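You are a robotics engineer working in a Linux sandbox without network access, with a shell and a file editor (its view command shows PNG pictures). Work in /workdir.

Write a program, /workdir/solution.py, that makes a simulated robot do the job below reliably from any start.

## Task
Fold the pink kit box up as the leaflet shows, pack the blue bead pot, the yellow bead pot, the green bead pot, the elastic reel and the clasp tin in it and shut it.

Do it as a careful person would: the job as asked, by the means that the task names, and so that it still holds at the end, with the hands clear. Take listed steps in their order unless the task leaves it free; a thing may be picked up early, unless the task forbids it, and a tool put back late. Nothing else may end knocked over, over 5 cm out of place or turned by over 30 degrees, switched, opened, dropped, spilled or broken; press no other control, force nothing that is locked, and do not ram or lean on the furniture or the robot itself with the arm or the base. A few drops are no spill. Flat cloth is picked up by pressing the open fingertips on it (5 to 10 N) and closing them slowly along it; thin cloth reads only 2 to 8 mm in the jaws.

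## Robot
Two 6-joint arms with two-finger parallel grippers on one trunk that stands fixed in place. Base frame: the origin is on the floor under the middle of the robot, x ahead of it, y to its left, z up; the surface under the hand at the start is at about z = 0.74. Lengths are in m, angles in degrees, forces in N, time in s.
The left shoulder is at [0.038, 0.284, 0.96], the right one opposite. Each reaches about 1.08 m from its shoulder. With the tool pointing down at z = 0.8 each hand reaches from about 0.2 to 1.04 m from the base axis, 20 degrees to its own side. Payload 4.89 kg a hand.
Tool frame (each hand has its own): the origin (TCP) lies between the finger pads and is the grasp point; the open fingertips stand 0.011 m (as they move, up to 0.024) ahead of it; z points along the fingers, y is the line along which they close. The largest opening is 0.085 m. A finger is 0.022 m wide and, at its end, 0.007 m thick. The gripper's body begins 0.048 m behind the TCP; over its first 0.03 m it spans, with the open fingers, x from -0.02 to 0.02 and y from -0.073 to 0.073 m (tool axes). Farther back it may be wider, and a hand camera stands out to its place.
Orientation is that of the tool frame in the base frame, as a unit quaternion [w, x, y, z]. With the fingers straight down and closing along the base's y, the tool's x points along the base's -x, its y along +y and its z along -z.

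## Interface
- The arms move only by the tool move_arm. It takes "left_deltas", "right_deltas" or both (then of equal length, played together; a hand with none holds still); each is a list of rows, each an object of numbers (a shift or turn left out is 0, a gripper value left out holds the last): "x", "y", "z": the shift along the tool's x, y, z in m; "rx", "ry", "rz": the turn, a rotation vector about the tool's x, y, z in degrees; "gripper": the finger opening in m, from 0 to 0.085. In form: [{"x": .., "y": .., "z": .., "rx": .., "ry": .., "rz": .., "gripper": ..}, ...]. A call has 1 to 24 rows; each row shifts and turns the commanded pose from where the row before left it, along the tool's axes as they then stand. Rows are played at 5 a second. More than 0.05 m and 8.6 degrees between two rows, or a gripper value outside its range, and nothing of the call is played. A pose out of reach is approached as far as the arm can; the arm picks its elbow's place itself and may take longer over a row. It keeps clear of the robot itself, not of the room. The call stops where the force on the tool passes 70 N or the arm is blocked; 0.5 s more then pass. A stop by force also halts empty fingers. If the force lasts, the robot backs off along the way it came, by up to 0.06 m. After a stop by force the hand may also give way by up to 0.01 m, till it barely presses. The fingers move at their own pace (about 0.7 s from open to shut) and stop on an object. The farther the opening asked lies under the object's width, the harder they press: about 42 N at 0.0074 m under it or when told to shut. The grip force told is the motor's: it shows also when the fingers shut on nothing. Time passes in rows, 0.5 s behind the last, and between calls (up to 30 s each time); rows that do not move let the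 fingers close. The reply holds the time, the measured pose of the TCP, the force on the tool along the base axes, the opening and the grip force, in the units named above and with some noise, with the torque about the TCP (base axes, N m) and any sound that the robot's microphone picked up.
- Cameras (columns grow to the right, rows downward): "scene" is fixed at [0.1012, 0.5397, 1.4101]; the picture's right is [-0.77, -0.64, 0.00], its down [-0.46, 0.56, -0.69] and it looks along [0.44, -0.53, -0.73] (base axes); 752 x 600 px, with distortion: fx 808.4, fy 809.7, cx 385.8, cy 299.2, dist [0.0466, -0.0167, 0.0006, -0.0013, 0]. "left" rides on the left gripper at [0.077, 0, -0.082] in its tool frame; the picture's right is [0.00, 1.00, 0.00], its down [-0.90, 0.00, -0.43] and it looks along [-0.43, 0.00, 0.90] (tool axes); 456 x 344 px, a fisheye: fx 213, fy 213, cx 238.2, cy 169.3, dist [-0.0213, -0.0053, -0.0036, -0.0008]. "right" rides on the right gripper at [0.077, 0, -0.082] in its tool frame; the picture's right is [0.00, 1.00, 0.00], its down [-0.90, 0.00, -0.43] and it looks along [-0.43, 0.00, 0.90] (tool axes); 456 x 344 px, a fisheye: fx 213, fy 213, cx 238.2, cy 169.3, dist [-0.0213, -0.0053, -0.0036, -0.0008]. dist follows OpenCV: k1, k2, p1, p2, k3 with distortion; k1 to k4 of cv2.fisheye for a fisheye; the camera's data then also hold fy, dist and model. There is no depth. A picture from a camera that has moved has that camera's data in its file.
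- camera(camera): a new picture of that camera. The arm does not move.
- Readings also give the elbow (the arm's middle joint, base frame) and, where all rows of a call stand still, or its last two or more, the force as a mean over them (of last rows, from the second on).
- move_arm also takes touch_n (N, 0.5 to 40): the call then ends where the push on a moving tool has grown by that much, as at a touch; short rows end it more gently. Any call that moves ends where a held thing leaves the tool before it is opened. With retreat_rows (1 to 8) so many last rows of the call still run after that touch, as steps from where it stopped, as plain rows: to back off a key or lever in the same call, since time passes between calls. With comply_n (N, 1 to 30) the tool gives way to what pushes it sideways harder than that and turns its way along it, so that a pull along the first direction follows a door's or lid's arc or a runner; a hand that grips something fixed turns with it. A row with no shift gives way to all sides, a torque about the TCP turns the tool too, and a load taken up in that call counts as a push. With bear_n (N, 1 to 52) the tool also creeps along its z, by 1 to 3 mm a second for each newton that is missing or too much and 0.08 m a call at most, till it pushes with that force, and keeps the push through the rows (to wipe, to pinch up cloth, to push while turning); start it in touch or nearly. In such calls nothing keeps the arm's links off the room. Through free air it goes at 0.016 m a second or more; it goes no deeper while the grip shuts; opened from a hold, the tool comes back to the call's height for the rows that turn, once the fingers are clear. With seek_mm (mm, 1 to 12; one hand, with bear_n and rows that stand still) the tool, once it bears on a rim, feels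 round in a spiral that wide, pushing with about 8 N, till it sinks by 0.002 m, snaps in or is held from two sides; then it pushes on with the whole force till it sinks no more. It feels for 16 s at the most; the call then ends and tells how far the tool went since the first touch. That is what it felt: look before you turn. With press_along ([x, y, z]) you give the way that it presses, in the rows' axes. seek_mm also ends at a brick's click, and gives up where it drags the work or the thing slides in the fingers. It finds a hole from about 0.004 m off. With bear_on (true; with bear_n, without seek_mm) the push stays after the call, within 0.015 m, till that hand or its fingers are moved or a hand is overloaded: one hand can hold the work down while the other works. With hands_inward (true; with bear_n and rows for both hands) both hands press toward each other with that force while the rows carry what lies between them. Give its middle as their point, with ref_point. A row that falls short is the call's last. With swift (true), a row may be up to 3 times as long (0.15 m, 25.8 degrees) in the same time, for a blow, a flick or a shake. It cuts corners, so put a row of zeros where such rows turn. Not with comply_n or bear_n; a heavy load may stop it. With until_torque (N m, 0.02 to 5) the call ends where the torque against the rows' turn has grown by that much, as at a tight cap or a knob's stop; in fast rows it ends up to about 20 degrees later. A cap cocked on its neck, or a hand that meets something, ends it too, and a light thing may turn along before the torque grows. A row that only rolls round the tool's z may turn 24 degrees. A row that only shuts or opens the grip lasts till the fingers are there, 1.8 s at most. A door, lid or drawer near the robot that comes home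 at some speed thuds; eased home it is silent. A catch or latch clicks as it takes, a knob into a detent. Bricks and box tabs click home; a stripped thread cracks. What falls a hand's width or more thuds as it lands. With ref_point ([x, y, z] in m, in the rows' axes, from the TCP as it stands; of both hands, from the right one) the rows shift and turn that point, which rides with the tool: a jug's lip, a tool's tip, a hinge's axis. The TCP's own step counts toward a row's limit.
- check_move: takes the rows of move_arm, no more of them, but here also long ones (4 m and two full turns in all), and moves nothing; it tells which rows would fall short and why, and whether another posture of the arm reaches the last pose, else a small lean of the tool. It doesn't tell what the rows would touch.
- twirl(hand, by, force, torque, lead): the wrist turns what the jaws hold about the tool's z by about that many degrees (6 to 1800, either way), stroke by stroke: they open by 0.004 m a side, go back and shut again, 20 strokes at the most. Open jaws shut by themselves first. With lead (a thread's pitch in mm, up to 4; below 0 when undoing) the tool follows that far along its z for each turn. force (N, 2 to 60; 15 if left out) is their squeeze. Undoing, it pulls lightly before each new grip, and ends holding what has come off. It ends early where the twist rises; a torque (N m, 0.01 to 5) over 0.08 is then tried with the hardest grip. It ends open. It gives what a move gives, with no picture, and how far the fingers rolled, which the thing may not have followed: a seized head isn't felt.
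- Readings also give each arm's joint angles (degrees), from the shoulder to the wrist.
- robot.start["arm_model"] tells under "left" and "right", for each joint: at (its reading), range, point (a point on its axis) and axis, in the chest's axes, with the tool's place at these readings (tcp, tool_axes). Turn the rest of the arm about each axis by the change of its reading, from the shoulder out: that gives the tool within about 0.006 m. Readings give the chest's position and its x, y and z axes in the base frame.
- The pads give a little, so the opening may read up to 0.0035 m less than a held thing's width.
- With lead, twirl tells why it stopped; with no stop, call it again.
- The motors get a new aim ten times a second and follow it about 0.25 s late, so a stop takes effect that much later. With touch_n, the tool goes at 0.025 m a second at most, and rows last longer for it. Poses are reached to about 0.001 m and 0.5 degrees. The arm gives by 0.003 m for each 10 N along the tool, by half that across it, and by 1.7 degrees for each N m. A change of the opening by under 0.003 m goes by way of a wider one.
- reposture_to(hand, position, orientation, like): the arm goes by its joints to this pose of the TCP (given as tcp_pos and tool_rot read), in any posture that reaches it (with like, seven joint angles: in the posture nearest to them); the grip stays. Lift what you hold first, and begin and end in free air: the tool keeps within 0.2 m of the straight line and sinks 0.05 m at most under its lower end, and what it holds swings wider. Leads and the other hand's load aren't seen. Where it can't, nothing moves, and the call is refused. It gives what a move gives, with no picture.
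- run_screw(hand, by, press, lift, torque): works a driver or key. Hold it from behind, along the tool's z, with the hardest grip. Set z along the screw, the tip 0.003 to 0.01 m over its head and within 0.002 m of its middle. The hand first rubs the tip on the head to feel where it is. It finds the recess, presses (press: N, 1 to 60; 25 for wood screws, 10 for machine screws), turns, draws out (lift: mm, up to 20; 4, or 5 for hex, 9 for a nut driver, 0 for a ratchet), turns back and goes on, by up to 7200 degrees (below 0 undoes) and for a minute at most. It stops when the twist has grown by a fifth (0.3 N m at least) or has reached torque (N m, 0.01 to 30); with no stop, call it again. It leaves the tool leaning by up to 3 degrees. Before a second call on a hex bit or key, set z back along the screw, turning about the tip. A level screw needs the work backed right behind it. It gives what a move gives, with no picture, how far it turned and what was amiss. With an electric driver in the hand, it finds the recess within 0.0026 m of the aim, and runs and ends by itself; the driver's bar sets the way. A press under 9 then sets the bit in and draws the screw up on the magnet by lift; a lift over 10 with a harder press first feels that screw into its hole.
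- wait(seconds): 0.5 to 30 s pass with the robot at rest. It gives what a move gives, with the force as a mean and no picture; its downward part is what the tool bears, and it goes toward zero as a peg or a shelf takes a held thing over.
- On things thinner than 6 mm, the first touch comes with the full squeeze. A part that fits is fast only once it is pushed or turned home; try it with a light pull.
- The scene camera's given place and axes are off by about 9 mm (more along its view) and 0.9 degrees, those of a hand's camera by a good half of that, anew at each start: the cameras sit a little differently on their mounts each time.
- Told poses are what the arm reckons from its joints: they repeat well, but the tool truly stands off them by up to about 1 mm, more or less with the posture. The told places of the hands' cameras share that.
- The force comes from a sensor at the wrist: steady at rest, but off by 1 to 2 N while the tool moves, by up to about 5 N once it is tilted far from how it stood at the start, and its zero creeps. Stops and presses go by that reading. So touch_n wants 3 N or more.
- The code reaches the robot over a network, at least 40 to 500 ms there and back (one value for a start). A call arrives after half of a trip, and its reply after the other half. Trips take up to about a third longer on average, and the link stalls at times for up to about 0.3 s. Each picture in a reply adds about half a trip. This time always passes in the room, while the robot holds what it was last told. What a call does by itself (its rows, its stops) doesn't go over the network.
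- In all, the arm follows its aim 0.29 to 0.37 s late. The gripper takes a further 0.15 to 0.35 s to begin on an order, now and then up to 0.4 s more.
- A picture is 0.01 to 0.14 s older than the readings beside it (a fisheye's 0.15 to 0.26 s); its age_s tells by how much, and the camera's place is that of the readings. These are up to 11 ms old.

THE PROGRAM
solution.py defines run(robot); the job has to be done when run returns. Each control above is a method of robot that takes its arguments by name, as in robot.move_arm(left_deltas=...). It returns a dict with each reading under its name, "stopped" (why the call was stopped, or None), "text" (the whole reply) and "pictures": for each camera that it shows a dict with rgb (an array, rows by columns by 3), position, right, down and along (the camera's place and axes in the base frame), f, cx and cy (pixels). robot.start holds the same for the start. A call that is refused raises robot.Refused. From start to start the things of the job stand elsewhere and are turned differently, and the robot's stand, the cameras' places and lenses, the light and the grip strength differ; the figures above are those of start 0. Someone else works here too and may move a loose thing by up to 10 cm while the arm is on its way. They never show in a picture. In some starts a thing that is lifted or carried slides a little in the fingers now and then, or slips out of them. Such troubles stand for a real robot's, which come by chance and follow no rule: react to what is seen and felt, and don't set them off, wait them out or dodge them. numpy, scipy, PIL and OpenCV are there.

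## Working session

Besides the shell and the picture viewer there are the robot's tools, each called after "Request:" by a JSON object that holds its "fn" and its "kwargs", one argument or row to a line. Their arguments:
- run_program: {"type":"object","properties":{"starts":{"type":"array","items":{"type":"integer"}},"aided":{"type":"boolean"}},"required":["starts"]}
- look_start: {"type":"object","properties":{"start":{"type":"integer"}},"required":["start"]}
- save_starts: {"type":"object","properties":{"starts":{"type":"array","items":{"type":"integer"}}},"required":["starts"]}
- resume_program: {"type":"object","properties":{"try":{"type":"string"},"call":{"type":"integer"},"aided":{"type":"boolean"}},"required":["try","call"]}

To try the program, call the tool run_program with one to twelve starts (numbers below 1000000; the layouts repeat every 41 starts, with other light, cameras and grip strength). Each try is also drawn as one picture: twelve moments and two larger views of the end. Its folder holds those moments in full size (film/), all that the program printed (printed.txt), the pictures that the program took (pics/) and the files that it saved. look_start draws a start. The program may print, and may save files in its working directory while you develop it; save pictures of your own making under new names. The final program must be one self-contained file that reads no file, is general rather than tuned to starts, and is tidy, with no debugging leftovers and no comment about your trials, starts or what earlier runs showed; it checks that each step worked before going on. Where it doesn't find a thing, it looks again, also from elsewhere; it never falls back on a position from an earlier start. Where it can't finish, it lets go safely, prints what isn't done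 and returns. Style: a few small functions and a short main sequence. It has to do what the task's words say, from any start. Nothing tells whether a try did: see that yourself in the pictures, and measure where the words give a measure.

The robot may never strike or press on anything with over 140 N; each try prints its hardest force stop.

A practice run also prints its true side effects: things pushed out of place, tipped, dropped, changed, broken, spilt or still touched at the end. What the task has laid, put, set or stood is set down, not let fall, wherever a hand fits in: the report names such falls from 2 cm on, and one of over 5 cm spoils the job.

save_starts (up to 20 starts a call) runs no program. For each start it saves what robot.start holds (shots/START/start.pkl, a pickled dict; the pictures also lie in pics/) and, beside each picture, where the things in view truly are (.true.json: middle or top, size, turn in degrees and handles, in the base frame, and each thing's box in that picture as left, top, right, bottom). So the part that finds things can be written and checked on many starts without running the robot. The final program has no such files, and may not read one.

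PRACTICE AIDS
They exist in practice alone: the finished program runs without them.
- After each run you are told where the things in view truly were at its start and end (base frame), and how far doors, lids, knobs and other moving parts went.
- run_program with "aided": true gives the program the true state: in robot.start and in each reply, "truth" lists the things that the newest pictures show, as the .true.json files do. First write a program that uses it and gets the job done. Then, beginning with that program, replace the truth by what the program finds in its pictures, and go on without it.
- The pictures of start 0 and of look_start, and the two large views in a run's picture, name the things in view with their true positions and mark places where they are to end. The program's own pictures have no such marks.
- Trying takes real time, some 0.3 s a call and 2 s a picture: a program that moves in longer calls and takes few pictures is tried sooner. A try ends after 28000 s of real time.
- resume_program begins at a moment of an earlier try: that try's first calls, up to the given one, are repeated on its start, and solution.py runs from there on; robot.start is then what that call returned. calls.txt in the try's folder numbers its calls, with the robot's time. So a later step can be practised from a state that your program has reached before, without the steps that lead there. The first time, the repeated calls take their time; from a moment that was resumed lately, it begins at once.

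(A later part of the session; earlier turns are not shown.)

Request:
{"fn": "run_program", "kwargs": {
  "starts": [41,43,44,45,48,49,51,55,56,57,64,78],
  "aided": true
}}

```text
start 41: the program ran to its end; ended at 837 s after 314 calls; force stops 0; side effects: none; picture: runs/063_start41/film.png
truly, at the start (base frame, m): pink kit box middle [0.415, 0.101, 0.741], turned 146.0 degrees; bead pot middle [0.607, 0.204, 0.748], turned -14.0 degrees; pink kit box inside top [0.414, 0.1, 0.743], turned 146.0 degrees; bead pot middle [0.581, 0.005, 0.748], turned -115.0 degrees; bead pot middle [0.568, -0.076, 0.748], turned 145.0 degrees; elastic reel middle [0.49, -0.17, 0.748], turned -113.0 degrees; clasp tin middle [0.523, -0.245, 0.748], turned -84.0 degrees; pink kit box left front ear middle [0.559, 0.133, 0.741], turned to -0.0 degrees (shut 90.0, open 0.0); pink kit box wall top middle [0.491, 0.213, 0.741], turned to -0.0 degrees (shut 90.0, open 0.0); pink kit box front wall middle [0.475, 0.19, 0.741], turned to -0.0 degrees (shut 90.0, open 0.0); pink kit box inner wall middle [0.507, 0.236, 0.741], turned to 0.0 degrees (shut 90.0, open 0.0); pink kit box left side middle [0.499, 0.044, 0.741], turned to -0.0 degrees (shut 90.0, open 0.0); pink kit box right front ear middle [0.391, 0.247, 0.741], turned to -0.0 degrees (shut 90.0, open 0.0); pink kit box right side middle [0.331, 0.159, 0.741], turned to -0.0 degrees (shut 90.0, open 0.0); orange t-shirt middle [0.487, 0.424, 0.77], its own corners (two of the hem, then the upper outer ends) [[0.505, 0.416, 0.745], [0.471, 0.475, 0.745], [0.449, 0.511, 0.749], [0.553, 0.351, 0.745]], the middle of its top edge [0.487, 0.539, 0.745], 24% lying open; pink kit box left back ear middle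 [0.439, -0.043, 0.741], turned to 0.0 degrees (shut 90.0, open 0.0)
truly, at the end (base frame, m): orange t-shirt middle [0.487, 0.424, 0.77], its own corners (two of the hem, then the upper outer ends) [[0.505, 0.416, 0.745], [0.471, 0.475, 0.745], [0.449, 0.511, 0.749], [0.553, 0.351, 0.745]], the middle of its top edge [0.487, 0.539, 0.745], 24% lying open; grey basket middle [0.48, 0.44, 0.76], turned -90.0 degrees; pink kit box wall top middle [0.425, 0.228, 0.792], turned to 84.9 degrees (shut 90.0, open 0.0); pink kit box front wall middle [0.426, 0.231, 0.767], turned to 89.4 degrees (shut 90.0, open 0.0); pink kit box inner wall middle [0.425, 0.224, 0.767], turned to 94.2 degrees (shut 90.0, open 0.0); pink kit box lid flap middle [0.424, 0.22, 0.77], turned to 86.9 degrees (shut 90.0, open 0.0); pink kit box lid middle [0.416, 0.143, 0.791], turned to 92.8 degrees (shut 90.0, open 0.0); pink kit box right lid wing middle [0.346, 0.153, 0.772], turned to 91.8 degrees (shut 90.0, open 0.0); pink kit box right side middle [0.341, 0.158, 0.767], turned to 89.8 degrees (shut 90.0, open 0.0); pink kit box left lid wing middle [0.488, 0.138, 0.772], turned to 90.9 degrees (shut 90.0, open 0.0); pink kit box left side middle [0.493, 0.142, 0.767], turned to 89.7 degrees (shut 90.0, open 0.0)
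truly, parts that move: pink kit box left front ear turns from 90 (shut) to 0 (open) degrees: -0 at the start, -37.2 to 170.2 on the way, 89.6 at the end; pink kit box wall top turns from 90 (shut) to 0 (open) degrees: -0 at the start, -0 to 96.6 on the way, 84.9 at the end; pink kit box front wall turns from 90 (shut) to 0 (open) degrees: -0 at the start, -0 to 90.5 on the way, 89.4 at the end; pink kit box inner wall turns from 90 (shut) to 0 (open) degrees: 0 at the start, 0 to 99.7 on the way, 94.2 at the end; pink kit box left side turns from 90 (shut) to 0 (open) degrees: -0 at the start, -0 to 148.8 on the way, 89.7 at the end; pink kit box right front ear turns from 90 (shut) to 0 (open) degrees: -0 at the start, -39.2 to 168 on the way, 89.6 at the end; pink kit box right side turns from 90 (shut) to 0 (open) degrees: -0 at the start, -0 to 149.3 on the way, 89.8 at the end; pink kit box left back ear turns from 90 (shut) to 0 (open) degrees: 0 at the start, -37.1 to 169.2 on the way, 89.4 at the end
The box is packed and shut.

start 43: the program ran to its end; ended at 884 s after 331 calls; force stops 1, the hardest at 70 N; side effects: none; picture: runs/063_start43/film.png
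truly, at the start (base frame, m): pink kit box middle [0.345, 0.126, 0.741], turned 166.0 degrees; bead pot middle [0.549, 0.279, 0.748], turned 173.0 degrees; pink kit box inside top [0.345, 0.124, 0.743], turned 166.0 degrees; bead pot middle [0.533, 0.118, 0.748], turned -114.0 degrees; bead pot middle [0.537, 0.192, 0.748], turned 152.0 degrees; elastic reel middle [0.506, -0.02, 0.748], turned 63.0 degrees; clasp tin middle [0.533, -0.16, 0.748], turned 171.0 degrees; orange t-shirt middle [0.437, 0.474, 0.77], its own corners (two of the hem, then the upper outer ends) [[0.455, 0.466, 0.745], [0.421, 0.525, 0.745], [0.399, 0.561, 0.749], [0.503, 0.401, 0.745]], the middle of its top edge [0.437, 0.589, 0.745], 24% lying open; pink kit box left front ear middle [0.47, 0.205, 0.741], turned to -0.0 degrees (shut 90.0, open 0.0); pink kit box inner wall middle [0.386, 0.284, 0.741], turned to 0.0 degrees (shut 90.0, open 0.0); pink kit box wall top middle [0.379, 0.257, 0.741], turned to -0.0 degrees (shut 90.0, open 0.0); grey basket middle [0.43, 0.49, 0.76], turned -90.0 degrees; pink kit box front wall middle [0.372, 0.229, 0.741], turned to -0.0 degrees (shut 90.0, open 0.0); pink kit box left lid wing middle [0.381, -0.102, 0.741], turned to 0.0 degrees (shut 90.0, open 0.0); pink kit box left back ear middle [0.417, -0.002, 0.741], turned to 0.0 degrees (shut 90.0, open 0.0); leaflet middle [0.727, 0.119, 0.873], turned -93.0 degrees
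truly, at the end (base frame, m): pink kit box middle [0.346, 0.117, 0.741], turned -172.0 degrees; pink kit box inside top [0.347, 0.115, 0.743], turned -172.0 degrees; orange t-shirt middle [0.437, 0.474, 0.77], its own corners (two of the hem, then the upper outer ends) [[0.455, 0.466, 0.745], [0.421, 0.525, 0.745], [0.399, 0.561, 0.749], [0.503, 0.401, 0.745]], the middle of its top edge [0.437, 0.589, 0.745], 24% lying open; grey basket middle [0.43, 0.49, 0.76], turned -90.0 degrees; pink kit box wall top middle [0.336, 0.195, 0.792], turned to 85.6 degrees (shut 90.0, open 0.0); pink kit box front wall middle [0.335, 0.198, 0.767], turned to 89.4 degrees (shut 90.0, open 0.0); pink kit box inner wall middle [0.336, 0.191, 0.767], turned to 93.6 degrees (shut 90.0, open 0.0); pink kit box lid flap middle [0.337, 0.187, 0.77], turned to 86.9 degrees (shut 90.0, open 0.0); pink kit box lid middle [0.347, 0.11, 0.791], turned to 92.8 degrees (shut 90.0, open 0.0); pink kit box left lid wing middle [0.417, 0.123, 0.772], turned to 92.7 degrees (shut 90.0, open 0.0); pink kit box left side middle [0.422, 0.127, 0.767], turned to 89.7 degrees (shut 90.0, open 0.0); pink kit box right lid wing middle [0.276, 0.103, 0.772], turned to 90.4 degrees (shut 90.0, open 0.0); pink kit box right side middle [0.271, 0.107, 0.767], turned to 90.1 degrees (shut 90.0, open 0.0)
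truly, parts that move: pink kit box left front ear turns from 90 (shut) to 0 (open) degrees: -0 at the start, -36.6 to 169.2 on the way, 89.6 at the end; pink kit box inner wall turns from 90 (shut) to 0 (open) degrees: 0 at the start, 0 to 99.4 on the way, 93.6 at the end; pink kit box wall top turns from 90 (shut) to 0 (open) degrees: -0 at the start, -0 to 97.5 on the way, 85.6 at the end; pink kit box front wall turns from 90 (shut) to 0 (open) degrees: -0 at the start, -0.2 to 90.6 on the way, 89.4 at the end; pink kit box left lid wing turns from 90 (shut) to 0 (open) degrees: 0 at the start, 0 to 154.9 on the way, 92.7 at the end; pink kit box left back ear turns from 90 (shut) to 0 (open) degrees: 0 at the start, -36.6 to 169.6 on the way, 89.4 at the end; pink kit box lid turns from 90 (shut) to 0 (open) degrees: 0 at the start, -0.2 to 92.8 on the way, 92.8 at the end; pink kit box right front ear turns from 90 (shut) to 0 (open) degrees: -0 at the start, -44.9 to 168.5 on the way, 89.6 at the end
lid shut: stopped in row 2 (left hand): the force on the tool passed its limit at 70 N (the readings are from after the stop); the commanded pose is now the measured one
The box is packed and shut.

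start 44: the program ran to its end; ended at 826 s after 379 calls; force stops 0; side effects: none; picture: runs/063_start44/film.png
truly, at the start (base frame, m): pink kit box middle [0.574, 0.043, 0.741], turned 126.0 degrees; bead pot middle [0.834, 0.155, 0.748], turned -18.0 degrees; pink kit box inside top [0.572, 0.042, 0.743], turned 126.0 degrees; bead pot middle [0.817, 0.038, 0.748], turned -127.0 degrees; bead pot middle [0.743, -0.047, 0.748], turned -90.0 degrees; elastic reel middle [0.878, 0.07, 0.748], turned 51.0 degrees; clasp tin middle [0.607, -0.23, 0.748], turned -85.0 degrees; pink kit box right front ear middle [0.602, 0.189, 0.741], turned to -0.0 degrees (shut 90.0, open 0.0); pink kit box inner wall middle [0.706, 0.139, 0.741], turned to -0.0 degrees (shut 90.0, open 0.0); pink kit box wall top middle [0.684, 0.122, 0.741], turned to -0.0 degrees (shut 90.0, open 0.0); pink kit box front wall middle [0.661, 0.106, 0.741], turned to -0.0 degrees (shut 90.0, open 0.0); pink kit box left back ear middle [0.547, -0.101, 0.741], turned to 0.0 degrees (shut 90.0, open 0.0); pink kit box right side middle [0.514, 0.126, 0.741], turned to -0.0 degrees (shut 90.0, open 0.0); pink kit box left front ear middle [0.72, 0.024, 0.741], turned to -0.0 degrees (shut 90.0, open 0.0); pink kit box left lid wing middle [0.455, -0.154, 0.741], turned to 0.0 degrees (shut 90.0, open 0.0); orange t-shirt middle [0.963, 0.344, 0.77], its own corners (two of the hem, then the upper outer ends) [[0.97, 0.326, 0.745], [0.987, 0.391, 0.745], [0.997, 0.432, 0.749], [0.958, 0.246, 0.745]], the middle of its top edge [1.044, 0.426, 0.745], 24% lying open
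truly, at the end (base frame, m): pink kit box middle [0.687, 0.05, 0.741], turned 97.0 degrees; bead pot middle [0.677, 0.032, 0.751], turned -38.0 degrees; pink kit box inside top [0.685, 0.05, 0.743], turned 97.0 degrees; bead pot middle [0.672, 0.071, 0.751], turned -57.0 degrees; bead pot middle [0.689, -0.007, 0.751], turned -109.0 degrees; elastic reel middle [0.728, 0.005, 0.751], turned 108.0 degrees; clasp tin middle [0.639, 0.043, 0.751], turned -82.0 degrees; pink kit box right lid wing middle [0.505, 0.101, 0.823], turned to 90.3 degrees (shut 90.0, open 0.0); pink kit box lid flap middle [0.458, 0.023, 0.877], turned to 74.3 degrees (shut 90.0, open 0.0)
truly, parts that move: pink kit box right front ear turns from 90 (shut) to 0 (open) degrees: -0 at the start, -33.5 to 169.6 on the way, 89.6 at the end; pink kit box inner wall turns from 90 (shut) to 0 (open) degrees: -0 at the start, -0 to 99.9 on the way, 95.7 at the end; pink kit box wall top turns from 90 (shut) to 0 (open) degrees: -0 at the start, -0 to 97.4 on the way, 83.5 at the end; pink kit box front wall turns from 90 (shut) to 0 (open) degrees: -0 at the start, -0.1 to 90.6 on the way, 89.5 at the end; pink kit box left back ear turns from 90 (shut) to 0 (open) degrees: 0 at the start, -42 to 168.9 on the way, 75.7 at the end; pink kit box right side turns from 90 (shut) to 0 (open) degrees: -0 at the start, -0 to 148 on the way, 89.7 at the end; pink kit box left front ear turns from 90 (shut) to 0 (open) degrees: -0 at the start, -42.1 to 168.3 on the way, 89.9 at the end; pink kit box left lid wing turns from 90 (shut) to 0 (open) degrees: 0 at the start, 0 to 152.1 on the way, 90.6 at the end
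clasp tin packed: stopped in row 10 (left hand): the held thing left the tool; the commanded pose is now the measured one
clasp tin packed: something is in the way of the clasp tin
clasp tin packed: stopped in row 5 (left hand): the force on the tool changed by as much as was asked; the commanded pose now lies on the row's line, as far along as the tool got
lid shut: the arm does not reach that far
lid shut: the box does not look as it should
lid shut: the arm does not reach that far
lid shut: the arm does not reach that far
lid shut: the arm does not reach that far
Not done: lid shut

start 45: the program ran to its end; ended at 726 s after 327 calls; force stops 1, the hardest at 70 N; side effects: none; picture: runs/063_start45/film.png
truly, at the start (base frame, m): pink kit box middle [0.616, 0.07, 0.741], turned 111.0 degrees; bead pot middle [0.941, 0.058, 0.748], turned -154.0 degrees; pink kit box inside top [0.615, 0.069, 0.743], turned 111.0 degrees; bead pot middle [0.794, -0.042, 0.748], turned -111.0 degrees; bead pot middle [0.734, -0.108, 0.748], turned 148.0 degrees; elastic reel middle [0.589, -0.137, 0.748], turned -143.0 degrees; clasp tin middle [0.58, -0.227, 0.748], turned -7.0 degrees; pink kit box right side middle [0.58, 0.164, 0.741], turned to -0.0 degrees (shut 90.0, open 0.0); pink kit box right front ear middle [0.68, 0.203, 0.741], turned to -0.0 degrees (shut 90.0, open 0.0); leaflet middle [0.839, -0.254, 0.873], turned -124.0 degrees; pink kit box front wall middle [0.716, 0.108, 0.741], turned to -0.0 degrees (shut 90.0, open 0.0); pink kit box right back ear middle [0.481, 0.126, 0.741], turned to 0.0 degrees (shut 90.0, open 0.0); pink kit box wall top middle [0.742, 0.118, 0.741], turned to -0.0 degrees (shut 90.0, open 0.0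); pink kit box inner wall middle [0.768, 0.128, 0.741], turned to 0.0 degrees (shut 90.0, open 0.0); pink kit box back wall middle [0.517, 0.031, 0.741], turned to -0.0 degrees (shut 90.0, open 0.0); pink kit box left side middle [0.653, -0.025, 0.741], turned to -0.0 degrees (shut 90.0, open 0.0)
truly, at the end (base frame, m): pink kit box right lid wing middle [0.603, 0.145, 0.772], turned to 91.0 degrees (shut 90.0, open 0.0); pink kit box right side middle [0.603, 0.151, 0.767], turned to 89.6 degrees (shut 90.0, open 0.0)
truly, parts that move: pink kit box right side turns from 90 (shut) to 0 (open) degrees: -0 at the start, -0 to 146.5 on the way, 89.6 at the end; pink kit box right front ear turns from 90 (shut) to 0 (open) degrees: -0 at the start, -27.9 to 169.3 on the way, 89.6 at the end; pink kit box front wall turns from 90 (shut) to 0 (open) degrees: -0 at the start, -0.1 to 90.6 on the way, 89.5 at the end; pink kit box right back ear turns from 90 (shut) to 0 (open) degrees: 0 at the start, -27.9 to 168.7 on the way, 89.4 at the end; pink kit box wall top turns from 90 (shut) to 0 (open) degrees: -0 at the start, -0 to 97.8 on the way, 83.2 at the end; pink kit box inner wall turns from 90 (shut) to 0 (open) degrees: 0 at the start, 0 to 100 on the way, 95.9 at the end; pink kit box back wall turns from 90 (shut) to 0 (open) degrees: -0 at the start, -0.2 to 35.7 on the way, 35.7 at the end; pink kit box left side turns from 90 (shut) to 0 (open) degrees: -0 at the start, -0 to 146.9 on the way, 89.7 at the end
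lid shut: stopped in row 2 (left hand): the force on the tool passed its limit at 70 N (the readings are from after the stop); the commanded pose is now the measured one
The box is packed and shut.

start 48: the program ran to its end; ended at 682 s after 302 calls; force stops 0; side effects: none; picture: runs/063_start48/film.png
truly, at the start (base frame, m): pink kit box middle [0.424, -0.003, 0.741], turned 170.0 degrees; bead pot middle [0.627, 0.129, 0.748], turned -69.0 degrees; pink kit box inside top [0.424, -0.005, 0.743], turned 170.0 degrees; bead pot middle [0.611, -0.144, 0.748], turned -86.0 degrees; bead pot middle [0.598, -0.017, 0.748], turned -41.0 degrees; elastic reel middle [0.545, -0.283, 0.748], turned -65.0 degrees; clasp tin middle [0.576, -0.215, 0.748], turned -16.0 degrees; pink kit box inner wall middle [0.453, 0.157, 0.741], turned to 0.0 degrees (shut 90.0, open 0.0); pink kit box left front ear middle [0.543, 0.084, 0.741], turned to -0.0 degrees (shut 90.0, open 0.0); pink kit box wall top middle [0.448, 0.13, 0.741], turned to -0.0 degrees (shut 90.0, open 0.0); pink kit box front wall middle [0.443, 0.102, 0.741], turned to -0.0 degrees (shut 90.0, open 0.0); orange t-shirt middle [0.487, 0.374, 0.77], its own corners (two of the hem, then the upper outer ends) [[0.505, 0.366, 0.745], [0.471, 0.425, 0.745], [0.449, 0.461, 0.749], [0.553, 0.301, 0.745]], the middle of its top edge [0.487, 0.489, 0.745], 24% lying open; pink kit box right front ear middle [0.344, 0.121, 0.741], turned to -0.0 degrees (shut 90.0, open 0.0); pink kit box left side middle [0.524, -0.022, 0.741], turned to -0.0 degrees (shut 90.0, open 0.0); grey basket middle [0.48, 0.39, 0.76], turned -90.0 degrees; pink kit box right side middle [0.324, 0.015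, 0.741], turned to -0.0 degrees (shut 90.0, open 0.0)
truly, at the end (base frame, m): pink kit box middle [0.455, 0.02, 0.741], turned 172.0 degrees; orange t-shirt middle [0.487, 0.374, 0.77], its own corners (two of the hem, then the upper outer ends) [[0.505, 0.366, 0.745], [0.471, 0.425, 0.745], [0.449, 0.461, 0.749], [0.553, 0.301, 0.745]], the middle of its top edge [0.487, 0.489, 0.745], 24% lying open; grey basket middle [0.48, 0.39, 0.76], turned -90.0 degrees; pink kit box wall top middle [0.466, 0.098, 0.792], turned to 82.8 degrees (shut 90.0, open 0.0); pink kit box front wall middle [0.467, 0.101, 0.767], turned to 89.5 degrees (shut 90.0, open 0.0); pink kit box inner wall middle [0.466, 0.094, 0.768], turned to 96.3 degrees (shut 90.0, open 0.0); pink kit box lid flap middle [0.465, 0.09, 0.771], turned to 87.2 degrees (shut 90.0, open 0.0)
truly, parts that move: pink kit box inner wall turns from 90 (shut) to 0 (open) degrees: 0 at the start, 0 to 99.4 on the way, 96.3 at the end; pink kit box left front ear turns from 90 (shut) to 0 (open) degrees: -0 at the start, -27.9 to 166.6 on the way, 89.6 at the end; pink kit box wall top turns from 90 (shut) to 0 (open) degrees: -0 at the start, -0 to 97.7 on the way, 82.8 at the end; pink kit box front wall turns from 90 (shut) to 0 (open) degrees: -0 at the start, -0.1 to 90.5 on the way, 89.5 at the end; pink kit box right front ear turns from 90 (shut) to 0 (open) degrees: -0 at the start, -29.1 to 170 on the way, 89.6 at the end; pink kit box left side turns from 90 (shut) to 0 (open) degrees: -0 at the start, -0 to 146.7 on the way, 89.7 at the end; pink kit box right side turns from 90 (shut) to 0 (open) degrees: -0 at the start, -0 to 147 on the way, 89.7 at the end; pink kit box left lid wing turns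 from 90 (shut) to 0 (open) degrees: 0 at the start, 0 to 157.7 on the way, 94.4 at the end
The box is packed and shut.

start 49: the program ran to its end; ended at 687 s after 293 calls; force stops 0; side effects: none; picture: runs/063_start49/film.png
truly, at the start (base frame, m): pink kit box middle [0.589, 0.068, 0.741], turned 139.0 degrees; bead pot middle [0.835, 0.071, 0.748], turned 153.0 degrees; pink kit box inside top [0.588, 0.066, 0.743], turned 139.0 degrees; bead pot middle [0.748, 0.001, 0.748], turned 10.0 degrees; bead pot middle [0.723, -0.072, 0.748], turned 142.0 degrees; elastic reel middle [0.689, -0.161, 0.748], turned -120.0 degrees; clasp tin middle [0.626, -0.206, 0.748], turned -27.0 degrees; pink kit box right front ear middle [0.582, 0.215, 0.741], turned to -0.0 degrees (shut 90.0, open 0.0); pink kit box inner wall middle [0.695, 0.192, 0.741], turned to 0.0 degrees (shut 90.0, open 0.0); pink kit box wall top middle [0.677, 0.17, 0.741], turned to -0.0 degrees (shut 90.0, open 0.0); pink kit box front wall middle [0.659, 0.149, 0.741], turned to -0.0 degrees (shut 90.0, open 0.0); pink kit box left lid wing middle [0.521, -0.152, 0.741], turned to 0.0 degrees (shut 90.0, open 0.0); pink kit box lid flap middle [0.391, -0.164, 0.741], turned to 0.0 degrees (shut 90.0, open 0.0); pink kit box right side middle [0.512, 0.134, 0.741], turned to -0.0 degrees (shut 90.0, open 0.0); pink kit box left front ear middle [0.736, 0.083, 0.741], turned to -0.0 degrees (shut 90.0, open 0.0); pink kit box lid middle [0.454, -0.091, 0.741], turned to 0.0 degrees (shut 90.0, open 0.0)
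truly, at the end (base frame, m): pink kit box right side middle [0.556, 0.138, 0.767], turned to 89.7 degrees (shut 90.0, open 0.0); pink kit box right lid wing middle [0.558, 0.132, 0.771], turned to 91.8 degrees (shut 90.0, open 0.0)
truly, parts that move: pink kit box right front ear turns from 90 (shut) to 0 (open) degrees: -0 at the start, -37 to 171 on the way, 89.6 at the end; pink kit box inner wall turns from 90 (shut) to 0 (open) degrees: 0 at the start, 0 to 99.9 on the way, 94.1 at the end; pink kit box wall top turns from 90 (shut) to 0 (open) degrees: -0 at the start, -0 to 97.3 on the way, 85.1 at the end; pink kit box front wall turns from 90 (shut) to 0 (open) degrees: -0 at the start, -0.1 to 90.6 on the way, 89.4 at the end; pink kit box left lid wing turns from 90 (shut) to 0 (open) degrees: 0 at the start, 0 to 154.8 on the way, 92.6 at the end; pink kit box lid flap turns from 90 (shut) to 0 (open) degrees: 0 at the start, 0 to 141.9 on the way, 86.7 at the end; pink kit box right side turns from 90 (shut) to 0 (open) degrees: -0 at the start, -0 to 148.8 on the way, 89.7 at the end; pink kit box left front ear turns from 90 (shut) to 0 (open) degrees: -0 at the start, -42.5 to 167.2 on the way, 89.6 at the end
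The box is packed and shut.

start 51: the program ran to its end; ended at 681 s after 309 calls; force stops 0; side effects: none; picture: runs/063_start51/film.png
truly, at the start (base frame, m): pink kit box middle [0.663, 0.104, 0.741], turned 123.0 degrees; bead pot middle [0.88, 0.057, 0.748], turned 4.0 degrees; pink kit box inside top [0.662, 0.103, 0.743], turned 123.0 degrees; bead pot middle [0.82, -0.005, 0.748], turned -123.0 degrees; bead pot middle [0.758, -0.056, 0.748], turned -155.0 degrees; elastic reel middle [0.68, -0.093, 0.748], turned -152.0 degrees; clasp tin middle [0.614, -0.156, 0.748], turned 179.0 degrees; leaflet middle [0.855, -0.231, 0.873], turned -127.0 degrees; pink kit box right side middle [0.608, 0.189, 0.741], turned to -0.0 degrees (shut 90.0, open 0.0); pink kit box right front ear middle [0.698, 0.248, 0.741], turned to -0.0 degrees (shut 90.0, open 0.0); pink kit box front wall middle [0.753, 0.162, 0.741], turned to -0.0 degrees (shut 90.0, open 0.0); pink kit box wall top middle [0.776, 0.178, 0.741], turned to -0.0 degrees (shut 90.0, open 0.0); pink kit box right back ear middle [0.519, 0.13, 0.741], turned to 0.0 degrees (shut 90.0, open 0.0); pink kit box inner wall middle [0.8, 0.193, 0.741], turned to 0.0 degrees (shut 90.0, open 0.0); pink kit box back wall middle [0.574, 0.045, 0.741], turned to -0.0 degrees (shut 90.0, open 0.0); pink kit box left lid wing middle [0.537, -0.089, 0.741], turned to 0.0 degrees (shut 90.0, open 0.0)
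truly, at the end (base frame, m): pink kit box middle [0.599, 0.108, 0.741], turned 126.0 degrees; pink kit box right lid wing middle [0.553, 0.164, 0.771], turned to 89.3 degrees (shut 90.0, open 0.0); pink kit box right side middle [0.554, 0.17, 0.767], turned to 89.7 degrees (shut 90.0, open 0.0); pink kit box right back ear middle [0.507, 0.102, 0.767], turned to 89.4 degrees (shut 90.0, open 0.0)
truly, parts that move: pink kit box right side turns from 90 (shut) to 0 (open) degrees: -0 at the start, -0 to 147.2 on the way, 89.7 at the end; pink kit box right front ear turns from 90 (shut) to 0 (open) degrees: -0 at the start, -29.7 to 171.5 on the way, 89.6 at the end; pink kit box front wall turns from 90 (shut) to 0 (open) degrees: -0 at the start, -0.2 to 90.5 on the way, 89.5 at the end; pink kit box wall top turns from 90 (shut) to 0 (open) degrees: -0 at the start, -0 to 97.5 on the way, 82.3 at the end; pink kit box right back ear turns from 90 (shut) to 0 (open) degrees: 0 at the start, -29.6 to 169.6 on the way, 89.4 at the end; pink kit box inner wall turns from 90 (shut) to 0 (open) degrees: 0 at the start, 0 to 100 on the way, 96.8 at the end; pink kit box back wall turns from 90 (shut) to 0 (open) degrees: -0 at the start, -0.2 to 35.5 on the way, 35.5 at the end; pink kit box left lid wing turns from 90 (shut) to 0 (open) degrees: 0 at the start, 0 to 149.5 on the way, 89.3 at the end
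green bead pot packed: the fingers missed the green bead pot
The box is packed and shut.

start 55: the program ran to its end; ended at 871 s after 349 calls; force stops 0; side effects: none; picture: runs/063_start55/film.png
truly, at the start (base frame, m): pink kit box middle [0.449, 0.029, 0.741], turned 152.0 degrees; bead pot middle [0.707, 0.161, 0.748], turned -154.0 degrees; pink kit box inside top [0.448, 0.028, 0.743], turned 152.0 degrees; bead pot middle [0.659, -0.005, 0.748], turned 53.0 degrees; bead pot middle [0.623, 0.192, 0.748], turned -134.0 degrees; elastic reel middle [0.643, 0.09, 0.748], turned -162.0 degrees; clasp tin middle [0.655, -0.183, 0.748], turned -75.0 degrees; orange t-shirt middle [0.537, 0.374, 0.77], its own corners (two of the hem, then the upper outer ends) [[0.555, 0.367, 0.745], [0.521, 0.425, 0.745], [0.499, 0.461, 0.749], [0.603, 0.301, 0.745]], the middle of its top edge [0.537, 0.489, 0.745], 24% lying open; grey basket middle [0.53, 0.39, 0.76], turned -90.0 degrees; pink kit box left back ear middle [0.488, -0.113, 0.741], turned to 0.0 degrees (shut 90.0, open 0.0); pink kit box left lid wing middle [0.43, -0.2, 0.741], turned to 0.0 degrees (shut 90.0, open 0.0); pink kit box left side middle [0.538, -0.019, 0.741], turned to -0.0 degrees (shut 90.0, open 0.0); pink kit box inner wall middle [0.526, 0.173, 0.741], turned to 0.0 degrees (shut 90.0, open 0.0); leaflet middle [0.841, -0.092, 0.873], turned -91.0 degrees; pink kit box back wall middle [0.398, -0.065, 0.741], turned to -0.0 degrees (shut 90.0, open 0.0); pink kit box wall top middle [0.512, 0.148, 0.741], turned to -0.0 degrees (shut 90.0, open 0.0)
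truly, at the end (base frame, m): orange t-shirt middle [0.537, 0.374, 0.77], its own corners (two of the hem, then the upper outer ends) [[0.555, 0.367, 0.745], [0.521, 0.425, 0.745], [0.499, 0.461, 0.749], [0.603, 0.301, 0.745]], the middle of its top edge [0.537, 0.489, 0.745], 24% lying open; grey basket middle [0.53, 0.39, 0.76], turned -90.0 degrees; pink kit box wall top middle [0.492, 0.08, 0.792], turned to 81.9 degrees (shut 90.0, open 0.0)
truly, parts that move: pink kit box left back ear turns from 90 (shut) to 0 (open) degrees: 0 at the start, -27.9 to 169.1 on the way, 89.4 at the end; pink kit box left lid wing turns from 90 (shut) to 0 (open) degrees: 0 at the start, 0 to 152.1 on the way, 91 at the end; pink kit box left side turns from 90 (shut) to 0 (open) degrees: -0 at the start, -0 to 146.7 on the way, 89.7 at the end; pink kit box inner wall turns from 90 (shut) to 0 (open) degrees: 0 at the start, 0 to 100.8 on the way, 97.2 at the end; pink kit box back wall turns from 90 (shut) to 0 (open) degrees: -0 at the start, -0.3 to 37.8 on the way, 37.7 at the end; pink kit box wall top turns from 90 (shut) to 0 (open) degrees: -0 at the start, -0 to 97.6 on the way, 81.9 at the end; pink kit box front wall turns from 90 (shut) to 0 (open) degrees: -0 at the start, -0.2 to 90.6 on the way, 89.5 at the end; pink kit box right front ear turns from 90 (shut) to 0 (open) degrees: -0 at the start, -37.4 to 169 on the way, 89.6 at the end
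left wing in: the left wing rests at 120 degrees
green bead pot packed: the fingers missed the green bead pot
The box is packed and shut.

start 56: the program ran to its end; ended at 859 s after 394 calls; force stops 0; side effects: none; picture: runs/063_start56/film.png
truly, at the start (base frame, m): pink kit box middle [0.41, 0.131, 0.741], turned -170.0 degrees; bead pot middle [0.579, 0.194, 0.748], turned -147.0 degrees; pink kit box inside top [0.41, 0.129, 0.743], turned -170.0 degrees; bead pot middle [0.619, 0.126, 0.748], turned -122.0 degrees; bead pot middle [0.611, 0.057, 0.748], turned -142.0 degrees; elastic reel middle [0.62, -0.052, 0.748], turned 122.0 degrees; clasp tin middle [0.563, -0.2, 0.748], turned 106.0 degrees; orange t-shirt middle [0.487, 0.474, 0.77], its own corners (two of the hem, then the upper outer ends) [[0.505, 0.466, 0.745], [0.471, 0.525, 0.745], [0.449, 0.561, 0.749], [0.553, 0.401, 0.745]], the middle of its top edge [0.487, 0.589, 0.745], 24% lying open; grey basket middle [0.48, 0.49, 0.76], turned -90.0 degrees; pink kit box left front ear middle [0.491, 0.254, 0.741], turned to -0.0 degrees (shut 90.0, open 0.0); pink kit box lid flap middle [0.463, -0.169, 0.741], turned to 0.0 degrees (shut 90.0, open 0.0); pink kit box left lid wing middle [0.536, -0.061, 0.741], turned to 0.0 degrees (shut 90.0, open 0.0); pink kit box inner wall middle [0.381, 0.292, 0.741], turned to 0.0 degrees (shut 90.0, open 0.0); pink kit box wall top middle [0.386, 0.264, 0.741], turned to -0.0 degrees (shut 90.0, open 0.0); pink kit box lid middle [0.446, -0.074, 0.741], turned to 0.0 degrees (shut 90.0, open 0.0); pink kit box front wall middle [0.391, 0.236, 0.741], turned to -0.0 degrees (shut 90.0, open 0.0)
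truly, at the end (base frame, m): orange t-shirt middle [0.487, 0.474, 0.77], its own corners (two of the hem, then the upper outer ends) [[0.505, 0.466, 0.745], [0.471, 0.525, 0.745], [0.449, 0.561, 0.749], [0.553, 0.401, 0.745]], the middle of its top edge [0.487, 0.589, 0.745], 24% lying open; grey basket middle [0.48, 0.49, 0.76], turned -90.0 degrees; pink kit box wall top middle [0.386, 0.12, 0.792], turned to 82.0 degrees (shut 90.0, open 0.0); pink kit box front wall middle [0.385, 0.123, 0.767], turned to 89.5 degrees (shut 90.0, open 0.0); pink kit box inner wall middle [0.387, 0.116, 0.768], turned to 97.1 degrees (shut 90.0, open 0.0); pink kit box lid flap middle [0.388, 0.112, 0.772], turned to 87.3 degrees (shut 90.0, open 0.0)
truly, parts that move: pink kit box left front ear turns from 90 (shut) to 0 (open) degrees: -0 at the start, -32.4 to 167.7 on the way, 89.6 at the end; pink kit box lid flap turns from 90 (shut) to 0 (open) degrees: 0 at the start, 0 to 145.8 on the way, 87.3 at the end; pink kit box left lid wing turns from 90 (shut) to 0 (open) degrees: 0 at the start, 0 to 151.4 on the way, 90.5 at the end; pink kit box inner wall turns from 90 (shut) to 0 (open) degrees: 0 at the start, 0 to 100.6 on the way, 97.1 at the end; pink kit box wall top turns from 90 (shut) to 0 (open) degrees: -0 at the start, -0 to 98.1 on the way, 82 at the end; pink kit box lid turns from 90 (shut) to 0 (open) degrees: 0 at the start, -1.2 to 92.3 on the way, 92.3 at the end; pink kit box front wall turns from 90 (shut) to 0 (open) degrees: -0 at the start, -0.2 to 90.6 on the way, 89.5 at the end; pink kit box right lid wing turns from 90 (shut) to 0 (open) degrees: 0 at the start, 0 to 151.5 on the way, 90.5 at the end
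clasp tin packed: stopped in row 1 (right hand): the held thing left the tool; the commanded pose is now the measured one
clasp tin packed: the clasp tin is not to be seen
The box is packed and shut.

start 57: the program ran to its end; ended at 870 s after 305 calls; force stops 0; side effects: none; picture: runs/063_start57/film.png
truly, at the start (base frame, m): pink kit box middle [0.64, 0.157, 0.741], turned 127.0 degrees; bead pot middle [0.894, 0.134, 0.748], turned -109.0 degrees; pink kit box inside top [0.639, 0.156, 0.743], turned 127.0 degrees; bead pot middle [1.0, 0.037, 0.748], turned 76.0 degrees; bead pot middle [0.801, -0.043, 0.748], turned -161.0 degrees; elastic reel middle [0.671, -0.046, 0.748], turned -16.0 degrees; clasp tin middle [0.608, -0.169, 0.748], turned -132.0 degrees; pink kit box right front ear middle [0.664, 0.303, 0.741], turned to -0.0 degrees (shut 90.0, open 0.0); leaflet middle [0.859, -0.187, 0.873], turned -134.0 degrees; pink kit box right side middle [0.578, 0.238, 0.741], turned to -0.0 degrees (shut 90.0, open 0.0); pink kit box front wall middle [0.725, 0.222, 0.741], turned to -0.0 degrees (shut 90.0, open 0.0); pink kit box wall top middle [0.747, 0.24, 0.741], turned to -0.0 degrees (shut 90.0, open 0.0); pink kit box inner wall middle [0.769, 0.257, 0.741], turned to 0.0 degrees (shut 90.0, open 0.0); pink kit box right back ear middle [0.494, 0.173, 0.741], turned to 0.0 degrees (shut 90.0, open 0.0); pink kit box back wall middle [0.555, 0.092, 0.741], turned to -0.0 degrees (shut 90.0, open 0.0); pink kit box left front ear middle [0.787, 0.142, 0.741], turned to -0.0 degrees (shut 90.0, open 0.0)
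truly, at the end (base frame, m): pink kit box middle [0.621, 0.158, 0.741], turned 131.0 degrees; pink kit box right lid wing middle [0.571, 0.209, 0.772], turned to 91.4 degrees (shut 90.0, open 0.0); pink kit box right side middle [0.571, 0.216, 0.767], turned to 89.7 degrees (shut 90.0, open 0.0); pink kit box lid middle [0.616, 0.154, 0.791], turned to 92.8 degrees (shut 90.0, open 0.0); pink kit box wall top middle [0.681, 0.21, 0.792], turned to 81.5 degrees (shut 90.0, open 0.0)
truly, parts that move: pink kit box right front ear turns from 90 (shut) to 0 (open) degrees: -0 at the start, -36 to 172 on the way, 89.6 at the end; pink kit box right side turns from 90 (shut) to 0 (open) degrees: -0 at the start, -0 to 148.6 on the way, 89.7 at the end; pink kit box front wall turns from 90 (shut) to 0 (open) degrees: -0 at the start, -0.1 to 90.5 on the way, 89.5 at the end; pink kit box wall top turns from 90 (shut) to 0 (open) degrees: -0 at the start, -0 to 97.1 on the way, 81.5 at the end; pink kit box inner wall turns from 90 (shut) to 0 (open) degrees: 0 at the start, 0 to 109.1 on the way, 97.6 at the end; pink kit box right back ear turns from 90 (shut) to 0 (open) degrees: 0 at the start, -36 to 168.6 on the way, 89.4 at the end; pink kit box back wall turns from 90 (shut) to 0 (open) degrees: -0 at the start, -0.1 to 36.3 on the way, 36 at the end; pink kit box left front ear turns from 90 (shut) to 0 (open) degrees: -0 at the start, -27.9 to 166.2 on the way, 89.6 at the end
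green bead pot packed: the fingers missed the green bead pot
The box is packed and shut.

start 64: the program ran to its end; ended at 828 s after 301 calls; force stops 0; side effects: none; picture: runs/063_start64/film.png
truly, at the start (base frame, m): pink kit box middle [0.456, -0.121, 0.741], turned -165.0 degrees; bead pot middle [0.682, 0.007, 0.748], turned 10.0 degrees; pink kit box inside top [0.457, -0.122, 0.743], turned -165.0 degrees; bead pot middle [0.6, 0.145, 0.748], turned -36.0 degrees; bead pot middle [0.625, -0.067, 0.748], turned 169.0 degrees; elastic reel middle [0.669, -0.164, 0.748], turned 153.0 degrees; clasp tin middle [0.665, -0.266, 0.748], turned 59.0 degrees; pink kit box left lid wing middle [0.598, -0.302, 0.741], turned to 0.0 degrees (shut 90.0, open 0.0); pink kit box lid middle [0.509, -0.322, 0.741], turned to 0.0 degrees (shut 90.0, open 0.0); pink kit box lid flap middle [0.534, -0.416, 0.741], turned to 0.0 degrees (shut 90.0, open 0.0); pink kit box left front ear middle [0.527, 0.009, 0.741], turned to -0.0 degrees (shut 90.0, open 0.0); pink kit box left back ear middle [0.581, -0.198, 0.741], turned to 0.0 degrees (shut 90.0, open 0.0); pink kit box back wall middle [0.483, -0.224, 0.741], turned to -0.0 degrees (shut 90.0, open 0.0); pink kit box inner wall middle [0.415, 0.037, 0.741], turned to 0.0 degrees (shut 90.0, open 0.0); pink kit box wall top middle [0.422, 0.01, 0.741], turned to -0.0 degrees (shut 90.0, open 0.0); pink kit box front wall middle [0.429, -0.017, 0.741], turned to -0.0 degrees (shut 90.0, open 0.0)
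truly, at the end (base frame, m): pink kit box middle [0.421, -0.05, 0.741], turned -161.0 degrees; orange t-shirt middle [0.537, 0.324, 0.77], its own corners (two of the hem, then the upper outer ends) [[0.555, 0.317, 0.745], [0.521, 0.375, 0.745], [0.499, 0.411, 0.749], [0.603, 0.251, 0.745]], the middle of its top edge [0.537, 0.439, 0.745], 24% lying open; grey basket middle [0.53, 0.34, 0.76], turned -90.0 degrees; pink kit box back wall middle [0.448, -0.128, 0.767], turned to 87.5 degrees (shut 90.0, open 0.0)
truly, parts that move: pink kit box left lid wing turns from 90 (shut) to 0 (open) degrees: 0 at the start, 0 to 152.1 on the way, 90.9 at the end; pink kit box lid turns from 90 (shut) to 0 (open) degrees: 0 at the start, -1.2 to 92.7 on the way, 92.7 at the end; pink kit box lid flap turns from 90 (shut) to 0 (open) degrees: 0 at the start, 0 to 141.5 on the way, 87 at the end; pink kit box left front ear turns from 90 (shut) to 0 (open) degrees: -0 at the start, -27.9 to 168.4 on the way, 89.6 at the end; pink kit box left back ear turns from 90 (shut) to 0 (open) degrees: 0 at the start, -27.9 to 164.9 on the way, 89.4 at the end; pink kit box back wall turns from 90 (shut) to 0 (open) degrees: -0 at the start, -0.1 to 87.5 on the way, 87.5 at the end; pink kit box inner wall turns from 90 (shut) to 0 (open) degrees: 0 at the start, 0 to 101.5 on the way, 95.6 at the end; pink kit box wall top turns from 90 (shut) to 0 (open) degrees: -0 at the start, -0 to 97.5 on the way, 83.5 at the end
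The box is packed and shut.

start 78: the program ran to its end; ended at 784 s after 296 calls; force stops 0; side effects: none; picture: runs/063_start78/film.png
truly, at the start (base frame, m): pink kit box middle [0.501, -0.122, 0.741], turned -11.0 degrees; bead pot middle [0.661, 0.161, 0.748], turned -144.0 degrees; pink kit box inside top [0.502, -0.12, 0.743], turned -11.0 degrees; bead pot middle [0.693, -0.056, 0.748], turned -82.0 degrees; bead pot middle [0.655, 0.009, 0.748], turned -157.0 degrees; elastic reel middle [0.612, 0.24, 0.748], turned 8.0 degrees; clasp tin middle [0.683, -0.16, 0.748], turned 101.0 degrees; pink kit box lid flap middle [0.558, 0.178, 0.741], turned to 0.0 degrees (shut 90.0, open 0.0); orange t-shirt middle [0.537, 0.424, 0.77], its own corners (two of the hem, then the upper outer ends) [[0.555, 0.416, 0.745], [0.521, 0.475, 0.745], [0.499, 0.511, 0.749], [0.603, 0.351, 0.745]], the middle of its top edge [0.537, 0.539, 0.745], 24% lying open; grey basket middle [0.53, 0.44, 0.76], turned -90.0 degrees; pink kit box lid middle [0.54, 0.083, 0.741], turned to 0.0 degrees (shut 90.0, open 0.0); pink kit box right lid wing middle [0.63, 0.069, 0.741], turned to 0.0 degrees (shut 90.0, open 0.0); pink kit box right front ear middle [0.581, -0.246, 0.741], turned to -0.0 degrees (shut 90.0, open 0.0); pink kit box left lid wing middle [0.451, 0.103, 0.741], turned to 0.0 degrees (shut 90.0, open 0.0); pink kit box inner wall middle [0.471, -0.282, 0.741], turned to -0.0 degrees (shut 90.0, open 0.0); pink kit box wall top middle [0.476, -0.255, 0.741], turned to -0.0 degrees (shut 90.0, open 0.0)
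truly, at the end (base frame, m): pink kit box inside top [0.403, -0.086, 0.743], turned 3.0 degrees; orange t-shirt middle [0.537, 0.424, 0.77], its own corners (two of the hem, then the upper outer ends) [[0.555, 0.416, 0.745], [0.521, 0.475, 0.745], [0.499, 0.511, 0.749], [0.603, 0.351, 0.745]], the middle of its top edge [0.537, 0.539, 0.745], 24% lying open; grey basket middle [0.53, 0.44, 0.76], turned -90.0 degrees; pink kit box wall top middle [0.406, -0.166, 0.792], turned to 85.7 degrees (shut 90.0, open 0.0); pink kit box front wall middle [0.407, -0.17, 0.767], turned to 89.4 degrees (shut 90.0, open 0.0); pink kit box inner wall middle [0.406, -0.162, 0.767], turned to 93.4 degrees (shut 90.0, open 0.0); pink kit box lid flap middle [0.406, -0.158, 0.768], turned to 86.2 degrees (shut 90.0, open 0.0); pink kit box lid middle [0.402, -0.081, 0.79], turned to 93.5 degrees (shut 90.0, open 0.0); pink kit box left lid wing middle [0.331, -0.087, 0.771], turned to 90.1 degrees (shut 90.0, open 0.0); pink kit box left side middle [0.326, -0.091, 0.767], turned to 89.7 degrees (shut 90.0, open 0.0)
truly, parts that move: pink kit box lid flap turns from 90 (shut) to 0 (open) degrees: 0 at the start, 0 to 140.2 on the way, 86.2 at the end; pink kit box lid turns from 90 (shut) to 0 (open) degrees: 0 at the start, -0.2 to 93.5 on the way, 93.5 at the end; pink kit box right lid wing turns from 90 (shut) to 0 (open) degrees: 0 at the start, 0 to 154.1 on the way, 92.1 at the end; pink kit box right front ear turns from 90 (shut) to 0 (open) degrees: -0 at the start, -27.9 to 168.8 on the way, 89.6 at the end; pink kit box left lid wing turns from 90 (shut) to 0 (open) degrees: 0 at the start, 0 to 151 on the way, 90.1 at the end; pink kit box inner wall turns from 90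 (shut) to 0 (open) degrees: -0 at the start, -0 to 99.7 on the way, 93.4 at the end; pink kit box wall top turns from 90 (shut) to 0 (open) degrees: -0 at the start, -0 to 97.4 on the way, 85.7 at the end; pink kit box front wall turns from 90 (shut) to 0 (open) degrees: -0 at the start, -0.2 to 90.5 on the way, 89.4 at the end
The box is packed and shut.
```

```bash
cd /workdir; for s in 43 45; do sed -n '/== lid shut/,$p' runs/063_start$s/log.txt | cut -c1-200; n=$(grep '== lid shut' runs/063_start$s/log.txt | awk '{print $5}'); awk -v n=$n '$1>=n' runs/063_start$s/moves.txt | cut -c1-150 | head -22; done
```

```text
== lid shut  call 295 t 776 real 1026
  295 choose right spin 0 at [-3.   8.2] | other tip [-0.  -8.3  5.3] lean [  0. -26.] yaw -90 | cost 20.8 (0.0s)
  299 look err[-0.1  2.8 -0.3]
  [306] ['shut'] stopped in row 2 (left hand): the force on the tool passed its limit at 70 N (the readings are from after the stop); the commanded pose is now the measured one
PRINT lid shut: stopped in row 2 (left hand): the force on the tool passed its limit at 70 N (the readings are from after the stop); the commanded pose is now the measured one
  309 look err[-0.1  2.   0.2] moved[  0.7 -15.9   3.5] bw=46/? lid=15/19 rw=91/90
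  309 choose right spin 0 at [3.  8.2] | other tip [ 0.  -8.3  5.3] lean [  0. -18.] yaw -90 | cost 20.9 (0.0s)
  312 look err[-0.3  2.4  0.6]
  329 look err[-0.3  2.2 -0.1] bw=88/? lid=91/93 flap=87/87
== hands clear  call 329 t 875 real 1150
FINAL fw89 wt86 iw94 bw37 lid93 flap87 rs90 rw90 rfe90 rbe90 ls90 lw93 lfe90 lbe89
FINAL 328 b-45,7,11 b3,4,11 b41,6,11 c-0,49,11 e-0,-39,11
PRINT The box is packed and shut.
end real 1156 21:04:05
296 783.1 begin_held>begin>travel l24 F[ 0.5  0.  -0.5] g0.0000 r24 F[0.2 1.3 0.2] g0.0000
297 788.0 begin_held>begin>travel l19 F[ 0.3 -0.6 -1.2] g0.0000 r19 F[0.6 1.4 0.3] g0.0000
300 792.5 swing_cover_up>begin_held>land l4 F[ 0.3 -0.8 -0.4] g0.0000 r4 F[0.6 1.2 0.5] g0.0000
301 794.6 swing_cover_up>begin_held>land l5 F[ 0.4 -0.9  0. ] g0.0000 r5 F[0.4 1.7 0.5] g0.0000
302 796.7 shut>swing_cover_up>begin_held l5 F[-5.3  0.2 25.7] g0.0000 r0 F[0.6 1.4 0.9] g0.0000
303 799.1 shut>swing_cover_up l0 F[-4.5  0.3 25.7] g0.0000 r7 F[0.2 1.1 0.1] g0.0000
304 804.2 shut>swing_cover_up l0 F[-4.3  0.3 25.3] g0.0000 r20 F[ 0.2 -0.1 -0.1] g0.0000
305 809.5 shut l0 F[-3.2  0.1 24.9] g0.0000 r12 F[ 0.4 -0.7  1.5] g0.0000
306 810.9 shut l6 F[-0.4 -0.2 -0.9] g0.0000 r0 F[0.1 0.3 0.9] g0.0000
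307 813.1 let_go>lift l6 F[ 0.  -0.5 -1. ] g0.0000 r6 F[ 0.5  0.8 -0.5] g0.0000
310 821.9 begin_held>begin>travel l17 F[ 0.7 -0.1 -0.7] g0.0000 r17 F[0.5 1.7 0.8] g0.0000
313 826.2 swing_cover_up>begin_held>land l3 F[ 0.5 -0.5 -0.5] g0.0000 r3 F[0.9 1.6 0.3] g0.0000
314 828.3 swing_cover_up>begin_held>land l5 F[ 0.2  0.  -0.2] g0.0000 r5 F[0.5 1.8 1.1] g0.0000
315 830.4 shut>swing_cover_up>begin_held l5 F[-4.8  0.4 21.8] g0.0000 r0 F[0.4 1.8 0.3] g0.0000
316 832.8 shut>swing_cover_up l0 F[-4.7 -0.5 22.2] g0.0000 r7 F[0.7 1.2 0. ] g0.0000
317 837.9 shut>swing_cover_up l0 F[-4.7 -0.4 20.9] g0.0000 r20 F[-0.1  0.2 -0.6] g0.0000
318 843.2 shut l0 F[-3.5 -0.2 21.2] g0.0000 r12 F[-0.1  0.2  1.3] g0.0000
319 845.5 shut l6 F[ 0.1 -1.  -1.3] g0.0000 r0 F[0.1 0.3 0.9] g0.0000
320 848.3 shut l0 F[ 0.  -0.3 -0.7] g0.0000 r8 F[0.5 0.1 1.1] g0.0000
321 851.4 shut l10 F[-0.1  1.5 -1. ] g0.0000 r0 F[-0.2 -0.4  2.2] g0.0000
322 854.1 shut>push l0 F[-0.7  1.3 -0.7] g0.0000 r8 F[0.1 0.1 2.6] g0.0000
323 856.0 shut l4 F[ 0.2 -0.3 -1. ] g0.0000 r0 F[-0.3  0.6  0.5] g0.0000
== lid shut  call 291 t 639 real 930
  291 choose right spin 0 at [-3.   8.2] | other tip [-0.  -8.3  5.3] lean [  0. -26.] yaw -90 | cost 19.3 (0.0s)
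  294 look err[-0.2 -0.8 -0.5]
  [301] ['shut'] stopped in row 2 (left hand): the force on the tool passed its limit at 70 N (the readings are from after the stop); the commanded pose is now the measured one
PRINT lid shut: stopped in row 2 (left hand): the force on the tool passed its limit at 70 N (the readings are from after the stop); the commanded pose is now the measured one
  304 look err[ 0.1 -1.1 -0.3] moved[  0.3 -17.3   4.2] bw=43/? lid=15/19
  304 choose right spin 0 at [3.  8.2] | other tip [-0.  -8.3  5.3] lean [  0. -26.] yaw -90 | cost 18.5 (0.0s)
  307 look err[-0.1 -1.5 -0. ]
  324 look err[ 0.5 -0.1 -0.5] bw=88/? lid=92/92 flap=87/87
== hands clear  call 324 t 718 real 1058
FINAL fw90 wt83 iw96 bw36 lid92 flap87 rs90 rw91 rfe90 rbe89 ls90 lw89 lfe90 lbe88
FINAL 323 b-0,4,11 b-41,4,11 b45,3,11 c0,46,11 e-0,-44,11
PRINT The box is packed and shut.
end real 1065 21:04:05
292 645.5 begin_held>begin>travel l24 F[ 0.4 -1.6 -0.2] g0.0000 r24 F[1.8 0.3 1.9] g0.0000
295 648.2 swing_cover_up>begin_held>land l4 F[ 0.6 -1.8  0. ] g0.0000 r4 F[ 1.  -0.2  1. ] g0.0000
296 649.9 swing_cover_up>begin_held>land l5 F[ 1. -1.  0.] g0.0000 r5 F[ 0.6 -0.5  1.3] g0.0000
297 651.6 shut>swing_cover_up>begin_held l5 F[ 0.1  0.5 13.2] g0.0000 r0 F[ 1.  -0.2  1.4] g0.0000
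298 653.6 shut>swing_cover_up l0 F[ 0.5 -0.2 13.2] g0.0000 r7 F[ 0.6 -0.4  2. ] g0.0000
299 658.3 shut>swing_cover_up l0 F[ 0.7 -0.6 12.9] g0.0000 r20 F[ 0.1 -0.1  0.7] g0.0000
300 663.1 shut l0 F[ 0.9 -0.4 12.9] g0.0000 r12 F[ 0.1 -0.1  1.4] g0.0000
301 664.0 shut l6 F[ 1.5 -0.8  0.8] g0.0000 r0 F[0.8 1.  0.9] g0.0000
302 665.9 let_go>lift l6 F[ 1.2 -1.9 -0.5] g0.0000 r6 F[ 0.8  1.  -0.9] g0.0000
305 672.9 begin_held>begin>travel l15 F[ 0.7 -1.4 -0.1] g0.0000 r15 F[ 1.1 -0.6  1.1] g0.0000
308 675.5 swing_cover_up>begin_held>land l3 F[ 0.7 -1.2  0.3] g0.0000 r3 F[ 0.5 -0.4  0.6] g0.0000
309 677.2 swing_cover_up>begin_held>land l5 F[ 0.4 -1.9  0.3] g0.0000 r5 F[ 1.1 -0.1  1.3] g0.0000
310 678.8 shut>swing_cover_up>begin_held l5 F[-0.1 -1.2 12.5] g0.0000 r0 F[1.7 0.4 0.5] g0.0000
311 680.9 shut>swing_cover_up l0 F[ 0.  -0.8 12.3] g0.0000 r7 F[0.8 0.3 0.9] g0.0000
312 685.6 shut>swing_cover_up l0 F[ 0.4 -0.9 12.3] g0.0000 r20 F[0.  0.  0.4] g0.0000
313 690.4 shut l0 F[ 0.8 -1.  12.3] g0.0000 r12 F[-0.7  0.7  1.3] g0.0000
314 692.3 shut l6 F[-0.1 -1.4 -0.2] g0.0000 r0 F[0.3 0.3 0.7] g0.0000
315 694.7 shut l0 F[-0.2 -1.8 -0.2] g0.0000 r8 F[-0.1  1.2  0.7] g0.0000
316 697.3 shut l10 F[ 1.4 -1.3 -0.4] g0.0000 r0 F[-0.5  0.8  3. ] g0.0000
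317 699.6 shut>push l0 F[ 1.5 -0.7  0. ] g0.0000 r8 F[ 0.2 -0.8  2.5] g0.0000
318 701.1 shut l4 F[ 0.  -1.8 -0.5] g0.0000 r0 F[-0.1  0.   0.9] g0.0000
319 704.0 shut>push l0 F[ 0.5 -2.   0. ] g0.0000 r11 F[0.2 0.8 0. ] g0.0000
```

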